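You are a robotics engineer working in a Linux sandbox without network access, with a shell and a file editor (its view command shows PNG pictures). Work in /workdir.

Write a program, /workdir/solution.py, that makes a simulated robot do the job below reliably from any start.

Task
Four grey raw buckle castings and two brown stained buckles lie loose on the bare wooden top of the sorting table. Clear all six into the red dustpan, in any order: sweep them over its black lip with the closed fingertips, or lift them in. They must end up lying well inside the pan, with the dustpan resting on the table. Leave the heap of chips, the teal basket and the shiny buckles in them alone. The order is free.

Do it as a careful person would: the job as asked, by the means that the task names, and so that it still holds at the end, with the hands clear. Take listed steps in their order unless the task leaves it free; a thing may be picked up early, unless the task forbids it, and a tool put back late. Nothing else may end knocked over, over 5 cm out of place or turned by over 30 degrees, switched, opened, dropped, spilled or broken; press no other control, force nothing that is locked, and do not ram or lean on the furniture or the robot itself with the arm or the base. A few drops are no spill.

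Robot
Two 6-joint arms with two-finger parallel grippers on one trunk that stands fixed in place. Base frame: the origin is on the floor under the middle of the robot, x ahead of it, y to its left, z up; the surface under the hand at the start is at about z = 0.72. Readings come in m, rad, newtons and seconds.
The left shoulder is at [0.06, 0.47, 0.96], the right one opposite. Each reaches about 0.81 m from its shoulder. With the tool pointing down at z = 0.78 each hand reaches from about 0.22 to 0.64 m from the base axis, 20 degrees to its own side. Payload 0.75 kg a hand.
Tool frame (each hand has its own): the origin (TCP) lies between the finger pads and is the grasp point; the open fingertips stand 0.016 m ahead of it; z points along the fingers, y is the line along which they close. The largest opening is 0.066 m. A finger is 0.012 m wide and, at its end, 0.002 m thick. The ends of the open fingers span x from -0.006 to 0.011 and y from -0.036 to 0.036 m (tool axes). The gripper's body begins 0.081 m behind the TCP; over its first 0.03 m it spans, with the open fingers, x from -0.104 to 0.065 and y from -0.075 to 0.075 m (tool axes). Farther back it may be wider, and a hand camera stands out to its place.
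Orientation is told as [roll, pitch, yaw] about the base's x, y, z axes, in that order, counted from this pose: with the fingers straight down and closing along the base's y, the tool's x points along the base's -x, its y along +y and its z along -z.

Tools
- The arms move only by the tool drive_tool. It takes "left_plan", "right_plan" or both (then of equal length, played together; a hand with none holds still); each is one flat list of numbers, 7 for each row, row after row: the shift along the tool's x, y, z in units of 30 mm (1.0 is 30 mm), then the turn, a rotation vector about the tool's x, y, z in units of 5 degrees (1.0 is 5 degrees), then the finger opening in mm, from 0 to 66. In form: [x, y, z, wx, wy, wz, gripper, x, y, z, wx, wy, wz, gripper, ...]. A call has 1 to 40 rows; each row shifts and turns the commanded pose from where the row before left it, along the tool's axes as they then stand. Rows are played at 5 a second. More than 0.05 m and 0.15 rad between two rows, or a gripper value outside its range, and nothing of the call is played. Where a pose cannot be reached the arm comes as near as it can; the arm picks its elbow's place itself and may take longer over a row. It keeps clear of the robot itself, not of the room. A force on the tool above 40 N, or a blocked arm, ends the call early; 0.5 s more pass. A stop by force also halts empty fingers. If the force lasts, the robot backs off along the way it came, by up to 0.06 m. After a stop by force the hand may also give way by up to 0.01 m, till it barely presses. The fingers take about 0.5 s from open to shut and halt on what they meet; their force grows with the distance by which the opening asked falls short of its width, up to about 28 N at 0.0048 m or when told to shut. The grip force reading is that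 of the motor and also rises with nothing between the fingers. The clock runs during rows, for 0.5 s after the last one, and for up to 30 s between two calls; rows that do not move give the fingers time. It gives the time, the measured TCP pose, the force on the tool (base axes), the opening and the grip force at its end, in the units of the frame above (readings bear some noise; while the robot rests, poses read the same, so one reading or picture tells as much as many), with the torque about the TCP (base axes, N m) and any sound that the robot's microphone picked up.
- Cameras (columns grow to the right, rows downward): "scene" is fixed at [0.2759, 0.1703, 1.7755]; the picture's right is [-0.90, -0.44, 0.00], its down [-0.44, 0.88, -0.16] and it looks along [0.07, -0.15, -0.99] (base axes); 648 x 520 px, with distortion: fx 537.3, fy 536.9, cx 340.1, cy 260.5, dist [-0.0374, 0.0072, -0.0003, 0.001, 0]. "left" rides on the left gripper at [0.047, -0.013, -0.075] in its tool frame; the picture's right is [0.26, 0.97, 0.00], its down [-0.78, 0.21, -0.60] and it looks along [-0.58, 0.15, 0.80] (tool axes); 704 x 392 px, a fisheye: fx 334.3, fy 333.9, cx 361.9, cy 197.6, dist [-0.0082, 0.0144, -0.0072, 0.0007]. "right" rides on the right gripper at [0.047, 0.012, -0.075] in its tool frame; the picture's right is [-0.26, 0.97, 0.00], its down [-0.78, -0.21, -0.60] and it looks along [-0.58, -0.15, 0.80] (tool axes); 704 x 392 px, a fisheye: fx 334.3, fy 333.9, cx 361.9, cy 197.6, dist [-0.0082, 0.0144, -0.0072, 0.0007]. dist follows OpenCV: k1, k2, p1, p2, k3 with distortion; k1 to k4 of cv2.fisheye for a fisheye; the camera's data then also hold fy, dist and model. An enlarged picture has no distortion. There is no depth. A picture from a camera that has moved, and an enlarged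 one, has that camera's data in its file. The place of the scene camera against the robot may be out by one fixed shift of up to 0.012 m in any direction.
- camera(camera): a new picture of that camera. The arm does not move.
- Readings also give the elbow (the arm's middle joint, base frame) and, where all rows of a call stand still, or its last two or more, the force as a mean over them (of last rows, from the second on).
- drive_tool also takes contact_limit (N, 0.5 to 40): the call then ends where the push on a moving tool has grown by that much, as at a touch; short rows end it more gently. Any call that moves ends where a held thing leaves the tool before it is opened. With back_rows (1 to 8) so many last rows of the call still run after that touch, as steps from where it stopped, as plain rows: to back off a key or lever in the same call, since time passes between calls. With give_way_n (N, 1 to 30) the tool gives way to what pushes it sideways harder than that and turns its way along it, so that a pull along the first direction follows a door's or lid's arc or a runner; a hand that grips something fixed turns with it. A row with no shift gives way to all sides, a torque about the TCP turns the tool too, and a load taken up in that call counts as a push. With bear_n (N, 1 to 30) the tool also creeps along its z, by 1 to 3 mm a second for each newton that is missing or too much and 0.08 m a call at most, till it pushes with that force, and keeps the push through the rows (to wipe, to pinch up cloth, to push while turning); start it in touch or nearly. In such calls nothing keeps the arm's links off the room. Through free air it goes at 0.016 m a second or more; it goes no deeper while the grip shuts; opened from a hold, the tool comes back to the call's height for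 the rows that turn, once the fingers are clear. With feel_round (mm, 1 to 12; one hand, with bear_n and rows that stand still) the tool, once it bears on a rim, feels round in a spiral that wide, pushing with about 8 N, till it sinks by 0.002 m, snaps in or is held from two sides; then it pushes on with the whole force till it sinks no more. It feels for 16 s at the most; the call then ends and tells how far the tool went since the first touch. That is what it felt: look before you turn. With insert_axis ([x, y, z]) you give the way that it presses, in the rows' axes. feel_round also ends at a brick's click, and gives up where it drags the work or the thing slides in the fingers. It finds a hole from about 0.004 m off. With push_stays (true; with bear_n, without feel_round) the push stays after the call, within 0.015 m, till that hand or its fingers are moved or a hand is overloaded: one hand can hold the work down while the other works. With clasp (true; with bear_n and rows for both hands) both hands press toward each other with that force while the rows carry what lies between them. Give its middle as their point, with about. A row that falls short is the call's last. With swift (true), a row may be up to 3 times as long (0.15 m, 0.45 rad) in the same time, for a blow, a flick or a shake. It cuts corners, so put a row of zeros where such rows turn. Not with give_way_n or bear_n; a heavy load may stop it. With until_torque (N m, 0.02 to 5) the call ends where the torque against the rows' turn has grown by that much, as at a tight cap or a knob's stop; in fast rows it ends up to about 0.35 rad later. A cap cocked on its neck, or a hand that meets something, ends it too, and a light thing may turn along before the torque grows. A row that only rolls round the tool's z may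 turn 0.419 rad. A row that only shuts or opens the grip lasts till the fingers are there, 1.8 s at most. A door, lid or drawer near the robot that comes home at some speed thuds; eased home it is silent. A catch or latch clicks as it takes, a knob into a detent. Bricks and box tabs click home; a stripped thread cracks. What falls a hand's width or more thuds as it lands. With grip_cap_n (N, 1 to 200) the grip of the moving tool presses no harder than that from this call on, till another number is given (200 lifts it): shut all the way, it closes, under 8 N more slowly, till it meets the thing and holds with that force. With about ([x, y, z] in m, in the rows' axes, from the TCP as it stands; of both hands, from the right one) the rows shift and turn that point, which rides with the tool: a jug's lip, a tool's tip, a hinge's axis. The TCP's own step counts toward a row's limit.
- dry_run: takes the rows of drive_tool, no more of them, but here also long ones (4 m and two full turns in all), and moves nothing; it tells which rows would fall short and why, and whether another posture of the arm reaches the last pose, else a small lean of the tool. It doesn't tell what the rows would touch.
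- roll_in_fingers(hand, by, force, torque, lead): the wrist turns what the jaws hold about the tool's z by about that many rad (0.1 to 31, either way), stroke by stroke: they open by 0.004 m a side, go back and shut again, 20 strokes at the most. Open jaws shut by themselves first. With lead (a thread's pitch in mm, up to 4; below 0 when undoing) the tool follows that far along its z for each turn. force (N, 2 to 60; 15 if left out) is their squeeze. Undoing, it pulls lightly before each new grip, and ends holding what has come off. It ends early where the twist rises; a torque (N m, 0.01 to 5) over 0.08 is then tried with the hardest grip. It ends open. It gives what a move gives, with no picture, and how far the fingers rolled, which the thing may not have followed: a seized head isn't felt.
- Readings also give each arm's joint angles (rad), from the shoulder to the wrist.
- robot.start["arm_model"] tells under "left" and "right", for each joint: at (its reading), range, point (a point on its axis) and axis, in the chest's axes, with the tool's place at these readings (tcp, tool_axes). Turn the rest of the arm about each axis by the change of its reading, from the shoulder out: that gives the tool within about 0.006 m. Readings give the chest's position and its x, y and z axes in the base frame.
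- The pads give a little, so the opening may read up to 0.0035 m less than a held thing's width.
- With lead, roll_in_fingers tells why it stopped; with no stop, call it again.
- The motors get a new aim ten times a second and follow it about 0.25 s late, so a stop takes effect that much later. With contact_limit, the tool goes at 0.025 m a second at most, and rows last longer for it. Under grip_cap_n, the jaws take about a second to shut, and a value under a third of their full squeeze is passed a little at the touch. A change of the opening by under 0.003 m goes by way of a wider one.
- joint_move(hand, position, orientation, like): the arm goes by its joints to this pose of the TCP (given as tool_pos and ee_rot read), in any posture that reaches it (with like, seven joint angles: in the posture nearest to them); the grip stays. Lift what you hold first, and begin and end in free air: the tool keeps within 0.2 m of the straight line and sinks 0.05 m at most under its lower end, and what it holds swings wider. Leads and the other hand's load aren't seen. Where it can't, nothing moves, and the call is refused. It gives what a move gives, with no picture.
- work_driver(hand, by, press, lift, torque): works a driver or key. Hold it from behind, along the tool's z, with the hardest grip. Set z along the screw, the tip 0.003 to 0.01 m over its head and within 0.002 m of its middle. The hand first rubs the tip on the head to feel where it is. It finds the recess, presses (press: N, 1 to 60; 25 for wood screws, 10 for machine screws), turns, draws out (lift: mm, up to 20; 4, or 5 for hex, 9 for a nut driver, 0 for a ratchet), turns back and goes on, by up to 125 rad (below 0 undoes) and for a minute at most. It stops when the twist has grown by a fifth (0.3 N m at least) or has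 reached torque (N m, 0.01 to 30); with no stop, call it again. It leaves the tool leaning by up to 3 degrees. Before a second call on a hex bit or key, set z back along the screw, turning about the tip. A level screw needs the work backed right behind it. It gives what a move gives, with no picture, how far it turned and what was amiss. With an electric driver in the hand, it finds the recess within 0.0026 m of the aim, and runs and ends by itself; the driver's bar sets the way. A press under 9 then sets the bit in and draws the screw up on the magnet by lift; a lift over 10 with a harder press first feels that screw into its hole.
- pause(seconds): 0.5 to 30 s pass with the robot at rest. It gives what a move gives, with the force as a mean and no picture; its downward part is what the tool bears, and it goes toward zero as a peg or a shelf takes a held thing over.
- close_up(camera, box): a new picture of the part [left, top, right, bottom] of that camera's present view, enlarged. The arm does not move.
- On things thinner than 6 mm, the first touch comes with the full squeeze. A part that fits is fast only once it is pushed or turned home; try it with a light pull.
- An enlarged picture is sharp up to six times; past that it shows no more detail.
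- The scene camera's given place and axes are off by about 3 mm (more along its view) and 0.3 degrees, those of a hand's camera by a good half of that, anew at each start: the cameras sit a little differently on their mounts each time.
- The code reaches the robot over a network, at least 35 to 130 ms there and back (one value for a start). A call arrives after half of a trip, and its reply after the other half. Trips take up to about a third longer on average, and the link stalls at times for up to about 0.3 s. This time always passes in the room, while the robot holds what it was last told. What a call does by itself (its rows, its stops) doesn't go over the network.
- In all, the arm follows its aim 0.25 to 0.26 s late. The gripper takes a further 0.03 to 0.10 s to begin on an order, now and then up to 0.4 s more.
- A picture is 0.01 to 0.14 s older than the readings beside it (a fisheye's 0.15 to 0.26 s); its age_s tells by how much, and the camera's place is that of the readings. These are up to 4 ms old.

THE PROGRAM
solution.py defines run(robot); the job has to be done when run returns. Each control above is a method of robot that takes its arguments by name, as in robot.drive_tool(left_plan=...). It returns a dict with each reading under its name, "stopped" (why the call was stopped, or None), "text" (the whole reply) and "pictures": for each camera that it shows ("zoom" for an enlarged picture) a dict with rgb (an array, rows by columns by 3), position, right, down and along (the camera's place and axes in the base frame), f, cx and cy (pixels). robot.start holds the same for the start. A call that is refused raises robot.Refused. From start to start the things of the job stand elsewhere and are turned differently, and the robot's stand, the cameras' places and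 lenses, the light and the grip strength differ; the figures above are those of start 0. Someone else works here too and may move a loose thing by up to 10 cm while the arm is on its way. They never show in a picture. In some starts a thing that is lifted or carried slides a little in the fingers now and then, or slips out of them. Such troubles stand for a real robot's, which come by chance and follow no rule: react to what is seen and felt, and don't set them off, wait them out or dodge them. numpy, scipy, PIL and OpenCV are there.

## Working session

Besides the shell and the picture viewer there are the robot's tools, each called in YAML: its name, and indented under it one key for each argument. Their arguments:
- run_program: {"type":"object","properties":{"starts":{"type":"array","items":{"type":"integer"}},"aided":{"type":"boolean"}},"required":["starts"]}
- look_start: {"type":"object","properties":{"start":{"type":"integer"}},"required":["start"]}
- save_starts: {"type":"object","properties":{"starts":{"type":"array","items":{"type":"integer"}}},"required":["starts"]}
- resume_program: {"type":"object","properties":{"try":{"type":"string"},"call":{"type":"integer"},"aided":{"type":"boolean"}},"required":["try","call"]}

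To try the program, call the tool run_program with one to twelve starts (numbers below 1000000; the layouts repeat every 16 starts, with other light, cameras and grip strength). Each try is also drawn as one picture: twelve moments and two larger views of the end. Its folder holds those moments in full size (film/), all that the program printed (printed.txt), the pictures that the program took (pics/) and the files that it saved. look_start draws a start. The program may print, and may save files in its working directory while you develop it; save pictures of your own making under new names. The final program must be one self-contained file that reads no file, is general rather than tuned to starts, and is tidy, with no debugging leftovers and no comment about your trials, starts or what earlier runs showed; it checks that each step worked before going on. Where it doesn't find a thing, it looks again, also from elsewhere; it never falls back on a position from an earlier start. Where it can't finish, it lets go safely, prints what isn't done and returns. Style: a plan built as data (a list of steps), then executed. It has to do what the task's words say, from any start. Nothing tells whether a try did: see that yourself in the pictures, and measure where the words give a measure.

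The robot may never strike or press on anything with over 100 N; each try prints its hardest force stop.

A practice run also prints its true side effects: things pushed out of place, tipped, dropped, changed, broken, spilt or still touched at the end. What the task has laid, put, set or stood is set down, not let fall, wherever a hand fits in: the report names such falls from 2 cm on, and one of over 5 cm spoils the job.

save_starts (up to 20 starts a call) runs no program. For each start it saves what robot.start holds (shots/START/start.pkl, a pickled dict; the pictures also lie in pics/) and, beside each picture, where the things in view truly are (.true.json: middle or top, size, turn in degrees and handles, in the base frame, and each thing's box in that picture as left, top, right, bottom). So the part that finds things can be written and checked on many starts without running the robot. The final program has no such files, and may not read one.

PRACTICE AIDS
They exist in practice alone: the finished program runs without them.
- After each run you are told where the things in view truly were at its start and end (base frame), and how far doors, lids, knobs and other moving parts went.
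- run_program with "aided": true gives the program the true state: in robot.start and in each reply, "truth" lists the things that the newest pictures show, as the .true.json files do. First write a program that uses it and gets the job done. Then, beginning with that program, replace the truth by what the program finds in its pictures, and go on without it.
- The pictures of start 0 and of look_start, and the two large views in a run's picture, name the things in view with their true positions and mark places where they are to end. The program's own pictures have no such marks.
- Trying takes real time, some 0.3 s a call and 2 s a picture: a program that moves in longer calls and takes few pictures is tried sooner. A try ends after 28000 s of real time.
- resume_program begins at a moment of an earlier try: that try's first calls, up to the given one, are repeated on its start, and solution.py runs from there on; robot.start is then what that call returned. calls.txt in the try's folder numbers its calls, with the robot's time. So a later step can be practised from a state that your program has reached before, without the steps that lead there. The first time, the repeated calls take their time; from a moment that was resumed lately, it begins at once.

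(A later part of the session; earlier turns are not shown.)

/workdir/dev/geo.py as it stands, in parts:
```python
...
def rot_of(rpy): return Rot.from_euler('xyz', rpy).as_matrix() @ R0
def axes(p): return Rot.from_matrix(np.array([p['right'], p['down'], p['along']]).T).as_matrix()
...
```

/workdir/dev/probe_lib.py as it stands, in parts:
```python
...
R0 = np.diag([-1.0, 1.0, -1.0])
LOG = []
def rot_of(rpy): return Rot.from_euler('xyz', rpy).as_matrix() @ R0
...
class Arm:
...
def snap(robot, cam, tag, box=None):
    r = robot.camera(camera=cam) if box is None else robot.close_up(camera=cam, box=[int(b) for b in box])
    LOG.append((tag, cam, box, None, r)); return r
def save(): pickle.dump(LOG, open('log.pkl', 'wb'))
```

```bash
cd /workdir; cat >> dev/geo.py <<'EOF'
def rays(p, uv):
    uv = np.asarray(uv, float).reshape(-1, 1, 2)
    K = np.array([[p['f'], 0, p['cx']], [0, p.get('fy', p['f']), p['cy']], [0, 0, 1]])
    m = p.get('model')
    if m == 'fisheye': n = cv2.fisheye.undistortPoints(uv, K, np.array(p['dist'], float))
    else: n = cv2.undistortPoints(uv, K, np.array(p['dist'], float) if m else None)
    n = n.reshape(-1, 2); d = np.c_[n, np.ones(len(n))]
    return d / np.linalg.norm(d, axis=1, keepdims=True)
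EOF
python3 -c "
import sys; sys.path.insert(0,'dev')
from geo import *
L=pickle.load(open('runs/002_start0/log.pkl','rb'))
last=None
for tag,k,a,b,r in L:
    if 'left_tool_pos' in r: last=r
    if tag=='zoomh':
        p=r['pictures']['zoom']; R=rot_of(last['left_ee_rot']); t=np.array(last['left_tool_pos'])
        o=R.T@(p['position']-t); print('cam',o)
        for uv,y in [((122,392),-.033),((119,460),-.033),((0,680),-.033),((594,512),.033),((563,567),.033),((590,704),.033),((110,390),-.035),((0,399),-.05)]:
            d=R.T@axes(p)@rays(p,[uv])[0]; print(uv,o+d*(y-o[1])/d[1], 'at z=.016', o+d*(0.016-o[2])/d[2])
    if tag in('h0.06','closed') and r.get('pictures'): print(tag,[ (t['name'],t.get('box')) for t in r['truth']][:4])
for i in range(16):
    T=json.load(open(f'shots/{i}/pics/000_scene.true.json'))['things']
    print(i,[round(float(np.hypot(t['centre'][0]-.06,t['centre'][1]-.47)),3) for t in T if 'raw' in t['name']],[round(float(np.hypot(t['centre'][0]-.06,t['centre'][1]+.47)),3) for t in T if 'stain' in t['name']])
"
python3 -c "
import pickle, numpy as np, cv2
ims=[]
for i,c,b in [(3,'right',(290,0,560,200)),(6,'right',(240,0,510,200)),(13,'scene',(190,220,460,420)),(9,'scene',(230,190,500,390))]:
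    s=pickle.load(open(f'shots/{i}/start.pkl','rb'))
    ims.append(cv2.resize(s['pictures'][c]['rgb'][b[1]:b[3],b[0]:b[2],::-1],None,fx=2,fy=2,interpolation=cv2.INTER_CUBIC))
cv2.imwrite('view/a.png',np.vstack([np.hstack(ims[:2]),np.hstack(ims[2:])]))
"
```

```text
h0.06 [('raw buckle casting', None), ('dustpan', None), ('raw buckle casting', None), ('raw buckle casting', None)]
cam [ 0.0469 -0.0129 -0.0761]
(122, 392) [ 0.0056 -0.033   0.0198] at z=.016 [ 0.0073 -0.0322  0.016 ]
(119, 460) [-0.0057 -0.033   0.0217] at z=.016 [-0.0026 -0.0318  0.016 ]
(0, 680) [-0.0075 -0.033  -0.0242] at z=.016 [-0.0497 -0.0486  0.016 ]
(594, 512) [0.0092 0.033  0.0107] at z=.016 [0.0069 0.0358 0.016 ]
(563, 567) [-0.0003  0.033   0.011 ] at z=.016 [-0.003   0.0356  0.016 ]
(590, 704) [-0.0057  0.033  -0.012 ] at z=.016 [-0.0287  0.053   0.016 ]
(110, 390) [ 0.0047 -0.035   0.0216] at z=.016 [ 0.0071 -0.0337  0.016 ]
(0, 399) [-0.0008 -0.05    0.0222] at z=.016 [ 0.0022 -0.0477  0.016 ]
closed [('raw buckle casting', None), ('dustpan', None), ('raw buckle casting', None), ('raw buckle casting', None)]
0 [0.467, 0.457, 0.62, 0.611] [0.49, 0.405]
1 [0.361, 0.414, 0.548, 0.647] [0.53, 0.438]
2 [0.461, 0.304, 0.557, 0.444] [0.46, 0.368]
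3 [0.387, 0.44, 0.612, 0.523] [0.46, 0.368]
4 [0.402, 0.286, 0.629, 0.442] [0.46, 0.368]
5 [0.448, 0.361, 0.605, 0.499] [0.46, 0.368]
6 [0.427, 0.529, 0.503, 0.584] [0.434, 0.334]
7 [0.324, 0.427, 0.633, 0.603] [0.49, 0.405]
8 [0.489, 0.386, 0.594, 0.422] [0.46, 0.368]
9 [0.452, 0.323, 0.444, 0.615] [0.49, 0.405]
10 [0.424, 0.381, 0.629, 0.606] [0.49, 0.405]
11 [0.387, 0.412, 0.511, 0.637] [0.46, 0.368]
12 [0.47, 0.315, 0.531, 0.395] [0.46, 0.368]
13 [0.433, 0.335, 0.602, 0.638] [0.46, 0.368]
14 [0.452, 0.299, 0.584, 0.432] [0.49, 0.405]
15 [0.457, 0.33, 0.546, 0.453] [0.46, 0.368]
```

View /workdir/view/a.png

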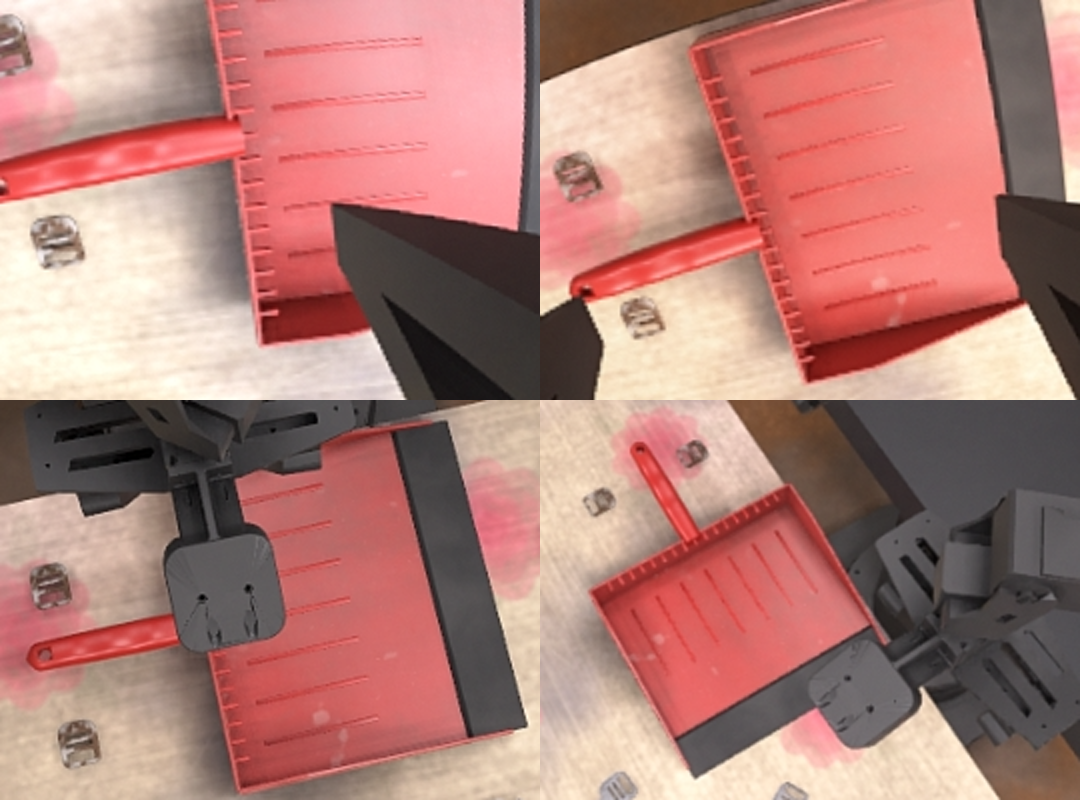

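```bash
cd /workdir; cat > dev/p2.py <<'EOF'
TIP = np.array([0.002, 0, 0.016]); Z = 0.72
SH = {'left': np.array([0.06, 0.47, 0.96]), 'right': np.array([0.06, -0.47, 0.96])}
def att(psi, lean): return Rot.from_euler('ZY', [psi, -lean]).as_matrix() @ R0
def wrap(a): return (a + np.pi) % (2 * np.pi) - np.pi
def need_lean(side, xy, psi):
    for l in np.radians(np.arange(0, 41, 1.0)):
        w = np.r_[xy, Z + 0.03] - att(psi, l) @ [0, 0, 0.216]
        if np.linalg.norm(w - SH[side]) < 0.575: return l
def meas(a): return np.array(a.last[a.side + '_tool_pos']), rot_of(a.last[a.side + '_ee_rot'])
def tip(a): p, R = meas(a); return p + R @ TIP
def go(a, t, R, **kw): return a.go(np.array(t) - R @ TIP, R, **kw)
def nudge(a, t, R, **kw):
    p, Rm = meas(a)
    return a.go(a.p + np.array(t) - R @ TIP - p, R @ Rm.T @ a.R, **kw)
def touch(a, t, R):
    for k in range(12):
        z0 = tip(a)[2]; f0 = a.last[a.side + '_wrist_force'][2]
        a.go(a.p + [0, 0, -0.004], tag='feel', n=2)
        if k and z0 - tip(a)[2] < 0.0015: break
def pt(cam, X):
    c = np.array([cam['right'], cam['down'], cam['along']]) @ (np.array(X) - cam['position'])
    return np.array([cam['f'] * c[0] / c[2] + cam['cx'], cam['f'] * c[1] / c[2] + cam['cy']])
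def survey(robot, tag):
    cam = snap(robot, 'scene', tag)['pictures']['scene']
    for c in [(0.42, -0.2), (0.42, 0.03), (0.42, 0.3), (0.6, 0.2)]:
        u = pt(cam, [*c, Z]); w = cam['f'] * 0.19 / np.linalg.norm(cam['position'] - [*c, Z])
        u = np.clip(u, [w, w * .8], [648 - w, 520 - w * .8])
        snap(robot, 'scene', tag + 'zoom', [u[0] - w, u[1] - w * .8, u[0] + w, u[1] + w * .8])
def run(robot):
    A = {s: Arm(robot, s) for s in ('left', 'right')}
    def park(a): go(a, [0.25, 0.64 * (1 if a.side == 'left' else -1), 1.0], att(0, 0), tag='park', step=0.05)
    for a in A.values(): park(a)
    survey(robot, 'scene')
    things = LOG[-5][4]['truth']
    pan = np.array([t for t in things if t['name'] == 'dustpan'][0]['centre'][:2])
    slots = {'left': [(-0.06, 0.035), (0.0, 0.035), (-0.04, 0.085), (0.03, 0.085)], 'right': [(0.055, 0.03), (-0.06, -0.005)]}
    for side, name in (('left', 'raw buckle casting'), ('right', 'stained buckle')):
        a = A[side]
        todo = [t for t in things if t['name'] == name]
        for n, t in enumerate(todo):
            now = [u for u in a.last['truth'] if u['name'] == name]
            xy = np.array(t['centre'][:2]); rad = np.arctan2(*(xy - SH[side][:2])[::-1])
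            opts = []
            for k in range(4):
                psi = wrap(np.radians(t['yaw'] + 90 + 90 * k)); l = need_lean(side, xy, psi)
                if l is not None: opts.append((l + 0.45 * (k % 2) + 0.1 * abs(wrap(psi - rad)), psi, l, k))
            _, psi, l, k = min(opts); R = att(psi, l)
            print('==', name, xy, 'psi', np.degrees(psi), 'lean', np.degrees(l), k)
            g = 50 if k % 2 == 0 else 60
            side_step = 0.035 * R[:, 1]
            go(a, np.r_[xy, Z + 0.14] + side_step, R, tag='over', g=66, step=0.05)
            go(a, np.r_[xy, Z + 0.08] + side_step, R, tag='A', step=0.02, hold=1); snap(robot, side, 'A')
            nudge(a, np.r_[xy, Z + 0.06], R, tag='B', step=0.015, hold=1); snap(robot, side, 'B'); snap(robot, side, 'Bzoom', [250, 0, 480, 200])
            nudge(a, np.r_[xy, Z + 0.025], R, tag='C', step=0.015, hold=1, g=g); snap(robot, side, 'C')
            nudge(a, np.r_[xy, Z + 0.008], R, tag='near', step=0.008)
            touch(a, t, R); snap(robot, side, 'D')
            a.go(a.p + [0, 0, 0.004], tag='ease')
            a.go(a.p, g=0, tag='close')
            go(a, np.r_[xy, Z + 0.04], R, tag='lift', step=0.015); snap(robot, side, 'E')
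            s = pan + slots[side][n]; psi2 = np.arctan2(*(s - SH[side][:2])[::-1]); R2 = att(psi2, need_lean(side, s, psi2))
            if side == 'left':
                go(a, [s[0], pan[1] + 0.21, Z + 0.035], R2, tag='mouth', step=0.025)
                go(a, np.r_[s, Z + 0.035], R2, tag='in', step=0.025)
            else:
                go(a, np.r_[xy, Z + 0.095], R, tag='high', step=0.025)
                go(a, np.r_[s, Z + 0.095], R2, tag='in', step=0.025)
            go(a, np.r_[s, Z + 0.02], R2, tag='low', step=0.015)
            nudge(a, np.r_[s, Z + 0.012], R2, tag='near', step=0.008)
            touch(a, t, R2); snap(robot, side, 'F')
            a.go(a.p + [0, 0, 0.004], tag='ease')
            a.go(a.p, g=min(66, a.last[side + '_opening'] * 1000 + 10), tag='open')
            go(a, np.r_[s, Z + 0.13], R2, tag='rise', step=0.03, hold=1); snap(robot, side, 'G')
        park(a)
    survey(robot, 'end')
    save()
EOF
sed -i 's/print(f"{r\[.time_s.\]:6.1f}/LINES.append(f"{r['"'time_s'"']:6.1f}/; s/^LOG = \[\]/LOG = []; LINES = []/; s/^def save(): .*/def save(): pickle.dump(LOG, open("log.pkl", "wb")); open("moves.txt", "w").write("\\n".join(LINES))/' dev/probe_lib.py
sed -i "s/print('==', name, xy, 'psi', np.degrees(psi), 'lean', np.degrees(l), k)/LINES.append(f'== {name} {xy} psi {np.degrees(psi):.0f} lean {np.degrees(l):.0f} {k}')/" dev/p2.py
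cat dev/probe_lib.py dev/p2.py > solution.py; python3 -m py_compile solution.py; df -h /workdir | tail -1
```

```text
/dev/vda        252G  1.5G   80G   2% /
```

run_program:
  starts: [0,1,3,6]
  aided: true

```text
start 0: the program ran to its end; ended at 180 s after 180 calls; force stops 0; side effects: none; picture: runs/003_start0/film.png
truly, at the start (base frame, m): raw buckle casting middle [0.452, 0.216, 0.722], turned -165.0 degrees; dustpan middle [0.38, -0.008, 0.752], turned 90.0 degrees; raw buckle casting middle [0.499, 0.342, 0.722], turned 61.0 degrees; raw buckle casting middle [0.596, 0.158, 0.722], turned -80.0 degrees; raw buckle casting middle [0.636, 0.265, 0.722], turned -53.0 degrees; stained buckle middle [0.44, -0.16, 0.722], turned 90.0 degrees; stained buckle middle [0.32, -0.16, 0.722], turned 90.0 degrees; buckle middle [0.694, 0.551, 0.744], turned -135.0 degrees
truly, at the end (base frame, m): raw buckle casting middle [0.332, 0.012, 0.726], turned -146.0 degrees; dustpan middle [0.392, -0.021, 0.752], turned 90.0 degrees; raw buckle casting middle [0.391, 0.007, 0.726], turned 36.0 degrees; raw buckle casting middle [0.353, 0.06, 0.739], turned 132.0 degrees; raw buckle casting middle [0.407, 0.066, 0.726], turned -137.0 degrees; stained buckle middle [0.435, 0.024, 0.726], turned 142.0 degrees; stained buckle middle [0.322, -0.013, 0.728], turned 150.0 degrees

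start 1: the program ran to its end; ended at 193 s after 198 calls; force stops 0; side effects: none; picture: runs/003_start1/film.png
truly, at the start (base frame, m): raw buckle casting middle [0.41, 0.381, 0.722], turned -51.0 degrees; dustpan middle [0.43, -0.008, 0.752], turned 90.0 degrees; raw buckle casting middle [0.414, 0.255, 0.722], turned 36.0 degrees; raw buckle casting middle [0.544, 0.213, 0.722], turned 20.0 degrees; raw buckle casting middle [0.677, 0.276, 0.722], turned -112.0 degrees; stained buckle middle [0.49, -0.16, 0.722], turned 90.0 degrees; stained buckle middle [0.37, -0.16, 0.722], turned 90.0 degrees; buckle middle [0.744, 0.552, 0.744], turned -135.0 degrees
truly, at the end (base frame, m): raw buckle casting middle [0.353, 0.007, 0.726], turned -137.0 degrees; dustpan middle [0.415, -0.028, 0.752], turned 90.0 degrees; raw buckle casting middle [0.421, 0.005, 0.726], turned 40.0 degrees; raw buckle casting middle [0.384, 0.158, 0.722], turned 165.0 degrees; raw buckle casting middle [0.476, 0.083, 0.727], turned 37.0 degrees; stained buckle middle [0.48, 0.016, 0.726], turned 143.0 degrees; stained buckle middle [0.372, -0.011, 0.728], turned 148.0 degrees

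start 3: the program ran to its end; ended at 185 s after 186 calls; force stops 0; side effects: none; picture: runs/003_start3/film.png
truly, at the start (base frame, m): raw buckle casting middle [0.406, 0.296, 0.722], turned -13.0 degrees; dustpan middle [0.38, -0.058, 0.752], turned 90.0 degrees; raw buckle casting middle [0.469, 0.309, 0.722], turned -16.0 degrees; raw buckle casting middle [0.543, 0.094, 0.722], turned -16.0 degrees; raw buckle casting middle [0.496, 0.181, 0.722], turned 167.0 degrees; stained buckle middle [0.44, -0.21, 0.722], turned 90.0 degrees; stained buckle middle [0.32, -0.21, 0.722], turned 90.0 degrees
truly, at the end (base frame, m): raw buckle casting middle [0.323, -0.024, 0.726], turned 29.0 degrees; dustpan middle [0.378, -0.056, 0.752], turned 90.0 degrees; raw buckle casting middle [0.377, -0.021, 0.726], turned 33.0 degrees; raw buckle casting middle [0.336, 0.03, 0.726], turned -56.0 degrees; raw buckle casting middle [0.504, 0.18, 0.722], turned 169.0 degrees; stained buckle middle [0.431, -0.031, 0.726], turned 145.0 degrees; stained buckle middle [0.321, -0.069, 0.725], turned 152.0 degrees

start 6: the program ran to its end; ended at 178 s after 185 calls; force stops 0; side effects: none; picture: runs/003_start6/film.png
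truly, at the start (base frame, m): raw buckle casting middle [0.429, 0.255, 0.722], turned -28.0 degrees; dustpan middle [0.38, -0.108, 0.752], turned 90.0 degrees; raw buckle casting middle [0.458, 0.121, 0.722], turned -108.0 degrees; raw buckle casting middle [0.499, 0.224, 0.722], turned -30.0 degrees; raw buckle casting middle [0.566, 0.179, 0.722], turned -89.0 degrees; stained buckle middle [0.44, -0.26, 0.722], turned 90.0 degrees; stained buckle middle [0.32, -0.26, 0.722], turned 90.0 degrees
truly, at the end (base frame, m): raw buckle casting middle [0.32, -0.071, 0.726], turned 23.0 degrees; dustpan middle [0.376, -0.107, 0.752], turned 90.0 degrees; raw buckle casting middle [0.383, -0.073, 0.726], turned -151.0 degrees; raw buckle casting middle [0.338, -0.019, 0.726], turned -151.0 degrees; raw buckle casting middle [0.409, -0.022, 0.726], turned -146.0 degrees; stained buckle middle [0.431, -0.076, 0.726], turned 136.0 degrees; stained buckle middle [0.319, -0.112, 0.727], turned 144.0 degrees
```

```bash
cd /workdir; for s in 0 1 3 6; do echo "start $s"; grep -E '==| close | lift | in |stopped' runs/003_start$s/moves.txt | awk '/^==/{print; next} {printf "   %s %s op=", $1,$3; for(i=1;i<=NF;i++) if($i=="op") printf "%s", $(i+1); if ($0 ~ /stopped/) printf " STOP"; }  / in /{print ""}'; done; sed -n '1,48p' runs/003_start0/moves.txt | cut -c1-150 | sed 's/  */ /g'
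```

```text
start 0
== raw buckle casting [0.452 0.216] psi -75 lean 0 0
   20.1 close op=0.0303   21.5 lift op=0.0303   25.6 in op=0.0303
== raw buckle casting [0.499 0.342] psi -29 lean 0 2
   47.4 close op=0.0304   48.6 lift op=0.0304   53.1 in op=0.0304
== raw buckle casting [0.596 0.158] psi 10 lean 17 0
   74.8 close op=0.0302   76.0 lift op=0.0302   80.6 in op=0.0021
== raw buckle casting [0.636 0.265] psi 37 lean 20 0
   102.4 close op=0.0301   104.1 lift op=0.0279   108.7 in op=0.0279
== stained buckle [ 0.44 -0.16] psi 0 lean 0 2
   135.3 close op=0.027   136.7 lift op=0.027   140.3 in op=0.027
== stained buckle [ 0.32 -0.16] psi 0 lean 0 2
   162.4 close op=0.0271   163.6 lift op=0.0271   167.3 in op=0.0271
start 1
== raw buckle casting [0.41  0.381] psi 39 lean 0 0
   17.9 close op=0.0305   19.1 lift op=0.0305   24.1 in op=0.0305
== raw buckle casting [0.414 0.255] psi -54 lean 0 2
   46.1 close op=0.0297   47.5 lift op=0.0297   50.7 in op=0.0297
== raw buckle casting [0.544 0.213] psi -70 lean 0 2
   76.2 close op=0.0305   77.6 lift op=0.0305   81.3 in op=0.0 STOP
== raw buckle casting [0.677 0.276] psi -22 lean 20 0
   105.1 close op=0.03   107.0 lift op=0.0278   111.2 in op=0.0278
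== stained buckle [ 0.49 -0.16] psi 0 lean 0 2
   143.3 close op=0.0274   144.7 lift op=0.0273   148.1 in op=0.0273
== stained buckle [ 0.37 -0.16] psi 0 lean 0 2
   169.2 close op=0.0271   170.6 lift op=0.027   174.1 in op=0.0274
   175.6 low op=0.0 STOP
start 3
== raw buckle casting [0.406 0.296] psi -103 lean 0 2
   20.6 close op=0.0304   22.0 lift op=0.0304   26.2 in op=0.0304
== raw buckle casting [0.469 0.309] psi -106 lean 0 2
   52.2 close op=0.0305   53.6 lift op=0.0305   58.0 in op=0.0305
== raw buckle casting [0.543 0.094] psi -16 lean 11 3
   80.8 close op=0.0406   82.0 lift op=0.0406   86.2 in op=0.0406
== raw buckle casting [0.496 0.181] psi -103 lean 0 0
   108.5 close op=0.0001   109.8 lift op=0.0001   113.5 in op=0.0001
== stained buckle [ 0.44 -0.21] psi 0 lean 0 2
   139.4 close op=0.0272   140.9 lift op=0.0272   144.6 in op=0.0272
== stained buckle [ 0.32 -0.21] psi 0 lean 0 2
   166.7 close op=0.0275   167.9 lift op=0.0275   171.5 in op=0.0275
start 6
== raw buckle casting [0.429 0.255] psi -118 lean 0 2
   20.9 close op=0.0303   22.2 lift op=0.0303   26.6 in op=0.0303
== raw buckle casting [0.458 0.121] psi -18 lean 0 0
   48.5 close op=0.0304   49.6 lift op=0.0304   53.5 in op=0.0304
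== raw buckle casting [0.499 0.224] psi 60 lean 0 0
   75.9 close op=0.0306   77.1 lift op=0.0306   82.6 in op=0.0306
== raw buckle casting [0.566 0.179] psi 1 lean 3 0
   104.0 close op=0.0303   105.3 lift op=0.0303   109.1 in op=0.0303
== stained buckle [ 0.44 -0.26] psi 0 lean 0 2
   133.5 close op=0.0272   134.9 lift op=0.0272   138.3 in op=0.0272
== stained buckle [ 0.32 -0.26] psi 0 lean 0 2
   159.7 close op=0.0271   161.1 lift op=0.0271   164.3 in op=0.0271
 2.0 l park pos [0.2528 0.6379 1.0135] err_mm [ 0.8 -2.1 -2.5] rerr [-0.8 0.1 -0.2] F [8.4, 7.0, 4.0] op 0.0661 gf 0.0 []
 5.0 r park pos [ 0.2485 -0.6351 1.01 ] err_mm [-3.5 4.9 -6. ] rerr [ 1.6 -0. -0.1] F [-7.0, 6.0, -4.6] op 0.0662 gf 0.1 []
== raw buckle casting [0.452 0.216] psi -75 lean 0 0
 8.3 l over pos [0.4852 0.227 0.8801] err_mm [-1.1 3.9 4.1] rerr [ 0.1 -0.5 0.6] F [-15.5, 7.9, -0.5] op 0.0661 gf 0.1 []
 9.9 l A pos [0.4909 0.2235 0.8243] err_mm [4.6 0.4 8.3] rerr [-0.1 -1. 0.3] F [2.8, -1.5, 6.0] op 0.0661 gf 0.1 []
 11.6 l B pos [0.4511 0.216 0.7871] err_mm [ 3.2 2.3 -0.6] rerr [ 0.5 -0.3 0.1] F [8.1, -4.8, 0.3] op 0.0661 gf 0.0 []
 13.1 l C pos [0.4552 0.2117 0.7681] err_mm [ 5.8 -0.1 6.5] rerr [ 0.3 -0.7 0. ] F [1.3, -1.3, 5.0] op 0.0501 gf 0.1 []
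 14.6 l near pos [0.452 0.2128 0.7446] err_mm [ 5.3 -1.3 7.1] rerr [-0.1 -1.2 -0.1] F [2.5, -2.0, 5.8] op 0.0501 gf 0.0 []
 15.6 l feel pos [0.4516 0.2135 0.74 ] err_mm [ 4.9 -0.6 6.5] rerr [ 0. -1.1 -0.1] F [0.2, -1.2, 5.3] op 0.0501 gf 0.1 []
 16.6 l feel pos [0.4517 0.2136 0.7371] err_mm [ 5. -0.5 7.6] rerr [-0.1 -1.2 -0.1] F [0.5, 0.5, 7.3] op 0.0501 gf 0.2 []
 17.6 l feel pos [0.4521 0.2136 0.737 ] err_mm [ 5.4 -0.5 11.5] rerr [-0.1 -1.3 -0.1] F [-9.4, 5.0, 15.1] op 0.0494 gf 0.1 []
 18.6 l ease pos [0.4521 0.2136 0.7369] err_mm [ 5.4 -0.5 7.4] rerr [-0.1 -1.3 -0.1] F [1.0, -1.3, 10.4] op 0.0494 gf 0.1 []
 20.1 l close pos [0.4523 0.2143 0.7371] err_mm [5.6 0.2 7.6] rerr [-0. -1. -0.2] F [-9.3, 6.1, 8.0] op 0.0303 gf 28.2 []
 21.5 l lift pos [0.4477 0.2191 0.7599] err_mm [ -4.8 5. -16.1] rerr [1.2 1.3 0.1] F [1.7, -0.9, -9.4] op 0.0303 gf 27.7 []
 23.5 l mouth pos [0.323 0.2045 0.7631] err_mm [ 2. 4.2 -7.9] rerr [ 1.2 0.5 -0.1] F [9.6, -9.7, -9.2] op 0.0303 gf 28.2 []
 25.6 l in pos [0.3248 0.0294 0.7717] err_mm [3.8 4.1 0.7] rerr [ 0.4 -0.7 0. ] F [-10.2, 16.6, 3.2] op 0.0303 gf 27.5 []
 26.7 l low pos [0.3253 0.0283 0.7583] err_mm [4.3 3. 2.3] rerr [ 0.5 -0.5 0. ] F [-5.5, 10.3, 5.6] op 0.0303 gf 28.4 []
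 27.8 l near pos [0.3217 0.0263 0.7468] err_mm [5. 4. 1.1] rerr [ 1. -0.5 0.2] F [-8.5, 14.0, 5.2] op 0.0303 gf 27.9 []
 28.8 l feel pos [0.3219 0.0248 0.7439] err_mm [5.2 2.5 2.2] rerr [ 0.7 -0.7 0.1] F [-6.0, 10.1, 6.2] op 0.0303 gf 28.0 []
 29.8 l feel pos [0.3221 0.0247 0.7405] err_mm [5.4 2.4 2.8] rerr [ 0.6 -0.8 0.1] F [-6.1, 11.2, 5.9] op 0.0303 gf 27.8 []
 30.9 l feel pos [0.3225 0.0238 0.7404] err_mm [5.8 1.5 6.7] rerr [ 0.3 -0.9 0.1] F [-8.6, 16.1, 11.5] op 0.0303 gf 27.8 []
 31.8 l ease pos [0.3225 0.0236 0.7404] err_mm [5.8 1.3 2.7] rerr [ 0.3 -0.9 0.2] F [-5.0, 9.6, 6.0] op 0.0303 gf 27.9 []
 32.8 l open pos [0.3214 0.0229 0.7404] err_mm [4.7 0.6 2.7] rerr [ 0.3 -0.9 0.1] F [-5.7, 10.1, 5.4] op 0.0408 gf 0.1 []
 34.6 l rise pos [0.3188 0.0292 0.8447] err_mm [ -2.2 3.9 -21.3] rerr [2.3 0.8 0. ] F [-0.2, 0.9, -8.6] op 0.0404 gf 0.1 []
== raw buckle casting [0.499 0.342] psi -29 lean 0 2
 36.9 l over pos [0.5161 0.3702 0.8797] err_mm [-1.6 -1.4 3.7] rerr [-0.1 -0.4 0. ] F [-16.7, 3.7, -1.0] op 0.0657 gf 0.0 []
 38.6 l A pos [0.5207 0.3702 0.8248] err_mm [ 3. -1.4 8.8] rerr [-0.1 -0.7 0.1] F [2.9, 0.0, 6.3] op 0.0657 gf 0.1 []
 40.3 l B pos [0.5024 0.3412 0.7955] err_mm [ 4.6 -1.3 8.3] rerr [-0.2 -0.9 0.3] F [0.7, 0.8, 4.3] op 0.0657 gf 0.1 []
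 42.0 l C pos [0.5006 0.3418 0.7612] err_mm [ 4.5 -0.5 8.5] rerr [-0.3 -1. 0.3] F [3.5, -0.1, 6.2] op 0.0497 gf 0.1 []
 43.4 l near pos [0.4963 0.3422 0.7414] err_mm [0. 0.7 5.9] rerr [-0. 0. 0.2] F [-14.1, 4.6, 5.5] op 0.0497 gf 0.0 []
 44.4 l feel pos [0.4965 0.3421 0.7376] err_mm [0.2 0.6 6.1] rerr [-0.1 -0. 0.3] F [-14.2, 4.3, 6.9] op 0.0497 gf 0.1 []
 45.4 l feel pos [0.4968 0.342 0.7374] err_mm [0.5 0.5 9.9] rerr [ 0. -0. 0.7] F [-15.9, 4.5, 13.7] op 0.0494 gf 0.1 []
 46.3 l ease pos [0.4969 0.342 0.7374] err_mm [0.6 0.5 5.9] rerr [ 0.1 -0. 0.8] F [-13.9, 4.6, 8.7] op 0.0492 gf 0.1 []
 47.4 l close pos [0.499 0.3415 0.7372] err_mm [ 2.7 -0. 5.7] rerr [-0. -0.7 0.3] F [-1.7, 1.4, 6.2] op 0.0304 gf 27.6 []
 48.6 l lift pos [0.496 0.3423 0.7622] err_mm [ -4.7 1.3 -13.8] rerr [ 0.6 1.4 -0.1] F [3.9, -1.4, -8.8] op 0.0304 gf 28.1 []
 51.0 l mouth pos [0.3809 0.2041 0.7618] err_mm [-0.3 3.7 -9.2] rerr [1.2 0.6 0.5] F [7.0, -6.6, -8.3] op 0.0304 gf 28.0 []
 53.1 l in pos [0.3837 0.0287 0.7728] err_mm [2.5 3.3 1.8] rerr [ 0.5 -0.5 -0.2] F [-12.3, 18.0, 2.6] op 0.0304 gf 27.6 []
 54.1 l low pos [0.3839 0.0284 0.7583] err_mm [2.7 3. 2.3] rerr [ 0.8 -0.3 -0.2] F [-10.6, 15.0, 5.0] op 0.0304 gf 27.4 []
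 55.1 l near pos [0.3826 0.025 0.7487] err_mm [4.2 2.6 3. ] rerr [ 0.8 -0.4 0.2] F [-8.1, 11.2, 5.0] op 0.0304 gf 28.1 []
 56.1 l feel pos [0.3823 0.0249 0.7444] err_mm [3.9 2.5 2.7] rerr [ 0.7 -0.3 0.2] F [-10.1, 12.7, 5.9] op 0.0304 gf 28.5 []
 57.1 l feel pos [0.382 0.0253 0.7407] err_mm [3.6 2.9 3. ] rerr [ 0.8 -0.3 0.2] F [-11.8, 15.8, 6.5] op 0.0304 gf 28.1 []
 58.2 l feel pos [0.3827 0.0242 0.7404] err_mm [4.3 1.8 6.7] rerr [ 0.6 -0.4 0.2] F [-12.0, 17.1, 9.1] op 0.0304 gf 27.6 []
 59.1 l ease pos [0.3828 0.024 0.7404] err_mm [4.4 1.6 2.7] rerr [ 0.6 -0.4 0.2] F [-8.6, 10.1, 5.2] op 0.0304 gf 28.2 []
 60.5 l open pos [0.3826 0.0236 0.7407] err_mm [4.2 1.2 3. ] rerr [ 0.6 -0.4 0.2] F [-10.1, 13.6, 5.2] op 0.0406 gf 0.1 []
 62.3 l rise pos [0.381 0.0295 0.8443] err_mm [ -0.2 4.1 -21.7] rerr [2.1 0.8 0.2] F [-1.0, 0.5, -7.9] op 0.0406 gf 0.1 []
== raw buckle casting [0.596 0.158] psi 10 lean 17 0
 64.9 l over pos [0.5871 0.1909 0.8789] err_mm [-0.1 -1.1 3. ] rerr [ 0.3 -0.2 -0.5] F [-21.1, 13.5, -1.5] op 0.0657 gf 0.1 []
 66.5 l A pos [0.5902 0.1899 0.8248] err_mm [ 3. -2.1 8.9] rerr [ 0.1 -0.7 -0.2] F [4.4, -1.4, 5.5] op 0.0657 gf 0.1 []
```

```bash
cd /workdir; cat > dev/data.py <<'EOF'
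import pickle, glob, numpy as np, cv2
def load(path):
    L = pickle.load(open(path + '/log.pkl', 'rb')); last = None; picks = []; scenes = {'scene': [], 'end': []}
    for tag, k, a, b, r in L:
        if 'left_tool_pos' in r: last = r
        if not r.get('pictures'): continue
        p = list(r['pictures'].values())[0]
        if k == 'scene': scenes[tag.replace('zoom', '')].append((p, r.get('truth'))); continue
        if tag == 'A': picks.append({'side': k})
        picks[-1][tag] = dict(pic=p, pos=np.array(last[k + '_tool_pos']), rpy=np.array(last[k + '_ee_rot']), op=last[k + '_opening'], truth=r.get('truth'))
    return picks, scenes
EOF
python3 -c "
import sys; sys.path.insert(0,'dev')
from data import *
rows=[]
for s,n,tags in [(0,2,'DEF'),(0,3,'DEF'),(3,3,'CDE'),(1,2,'BDE'),(1,5,'BDE'),(6,4,'BFG')]:
    P,_=load(f'runs/003_start{s}')
    rows.append(np.hstack([P[n][t]['pic']['rgb'][:230,150:580,::-1] for t in tags]))
cv2.imwrite('view/a.png',np.vstack(rows))
"; grep -h -B1 -A1 stopped runs/003_start1/moves.txt | cut -c1-330 | sed 's/  */ /g'; sed -n '58,72p' runs/003_start0/moves.txt | cut -c1-150 | sed 's/  */ /g'
```

```text
 79.8 l mouth pos [0.3914 0.2038 0.7624] err_mm [ 0.1 3.3 -8.6] rerr [1.3 1. 0.1] F [12.3, -10.0, -7.6] op 0.0305 gf 28.0 []
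 81.3 l in pos [0.3934 0.1396 0.7643] err_mm [ 2.1 64.1 -6.7] rerr [1.3 0.7 0.3] F [13.2, -14.1, -6.3] op 0.0 gf 19.3 stopped in row 5 (left hand): the held thing left the tool; the commanded pose is now the measured one []
 82.3 l low pos [0.3968 0.137 0.765 ] err_mm [ 5.5 61.5 9. ] rerr [-0. -0.6 0.2] F [2.3, -3.6, 2.9] op 0.0 gf 19.7 []
--
 174.1 r in pos [ 0.3751 -0.0132 0.8347] err_mm [ 4. -1.9 3.7] rerr [ 0.1 -0.3 -0.6] F [-15.1, -23.0, 0.1] op 0.0274 gf 28.2 []
 175.6 r low pos [ 0.3757 -0.0125 0.783 ] err_mm [ 4.6 -1.2 27. ] rerr [-0.5 0.2 -0.6] F [3.6, 5.0, -8.0] op 0.0 gf 22.1 stopped in row 5 (right hand): the held thing left the tool; the commanded pose is now the measured one []
 177.1 r near pos [ 0.3782 -0.004 0.7741] err_mm [11.7 6.2 53.1] rerr [ 1.4 -1.2 -0.8] F [4.8, 5.9, 4.6] op 0.0 gf 21.6 []
 80.6 l in pos [0.3446 0.0788 0.774 ] err_mm [3.4 3.4 3. ] rerr [ 0.4 -0.7 0. ] F [-9.4, 13.7, 2.9] op 0.0021 gf 28.1 []
 81.6 l low pos [0.3455 0.0772 0.7625] err_mm [4.3 1.8 6.5] rerr [ 0.5 -0.7 0. ] F [-9.5, 13.4, 10.2] op 0.0021 gf 27.7 []
 82.6 l near pos [0.3475 0.0712 0.7618] err_mm [10.7 -2.3 20.3] rerr [-0.7 -2. 0.3] F [-7.6, 13.3, 21.8] op 0.002 gf 27.7 []
 83.7 l feel pos [0.3481 0.0696 0.7618] err_mm [11.3 -3.9 24.3] rerr [-1. -2.2 0.3] F [-10.1, 15.6, 25.0] op 0.0021 gf 27.6 []
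 84.7 l feel pos [0.3492 0.0675 0.7616] err_mm [12.4 -6. 28.1] rerr [-1.5 -2.4 0.3] F [-8.2, 14.1, 27.7] op 0.0022 gf 28.2 []
 85.7 l ease pos [0.3493 0.0672 0.7616] err_mm [12.5 -6.3 24.1] rerr [-1.6 -2.5 0.3] F [-4.9, 10.3, 23.4] op 0.0019 gf 28.1 []
 86.8 l open pos [0.3439 0.0729 0.7435] err_mm [ 7.1 -0.6 6. ] rerr [ 0. -1.2 0.3] F [2.2, -2.3, 5.1] op 0.012 gf 0.0 []
 88.6 l rise pos [0.3405 0.08 0.8478] err_mm [ -0.7 4.6 -18.2] rerr [2.4 0.8 0.2] F [-0.1, 0.5, -8.6] op 0.012 gf 0.0 []
== raw buckle casting [0.636 0.265] psi 37 lean 20 0
 91.7 l over pos [0.6115 0.2882 0.8806] err_mm [-0.6 -2.6 4.9] rerr [-0.2 -0.2 -0.5] F [-21.8, 9.6, -0.9] op 0.066 gf 0.1 []
 93.3 l A pos [0.6152 0.2878 0.825 ] err_mm [ 3.1 -3. 9.3] rerr [-0.4 -0.8 -0.1] F [4.3, -2.6, 5.0] op 0.066 gf 0.1 []
 94.9 l B pos [0.6313 0.267 0.7914] err_mm [1.3 1.2 5. ] rerr [ 0.2 -0.1 0.5] F [-26.7, 13.1, 2.2] op 0.066 gf 0.1 []
 96.5 l C pos [0.634 0.2614 0.762 ] err_mm [ 2.2 -0.3 6.2] rerr [ 0.1 -0.2 0.2] F [-7.5, 2.5, 5.9] op 0.0501 gf 0.1 []
 97.8 l near pos [0.6341 0.2615 0.7455] err_mm [ 3.1 -1.6 8. ] rerr [-0.3 -0.4 -0. ] F [-2.3, 1.3, 4.6] op 0.0501 gf 0.0 []
 98.9 l feel pos [0.6337 0.2618 0.7412] err_mm [ 2.7 -1.3 7.7] rerr [-0.2 -0.3 -0.1] F [-6.4, 2.2, 6.3] op 0.0501 gf 0.0 []
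```

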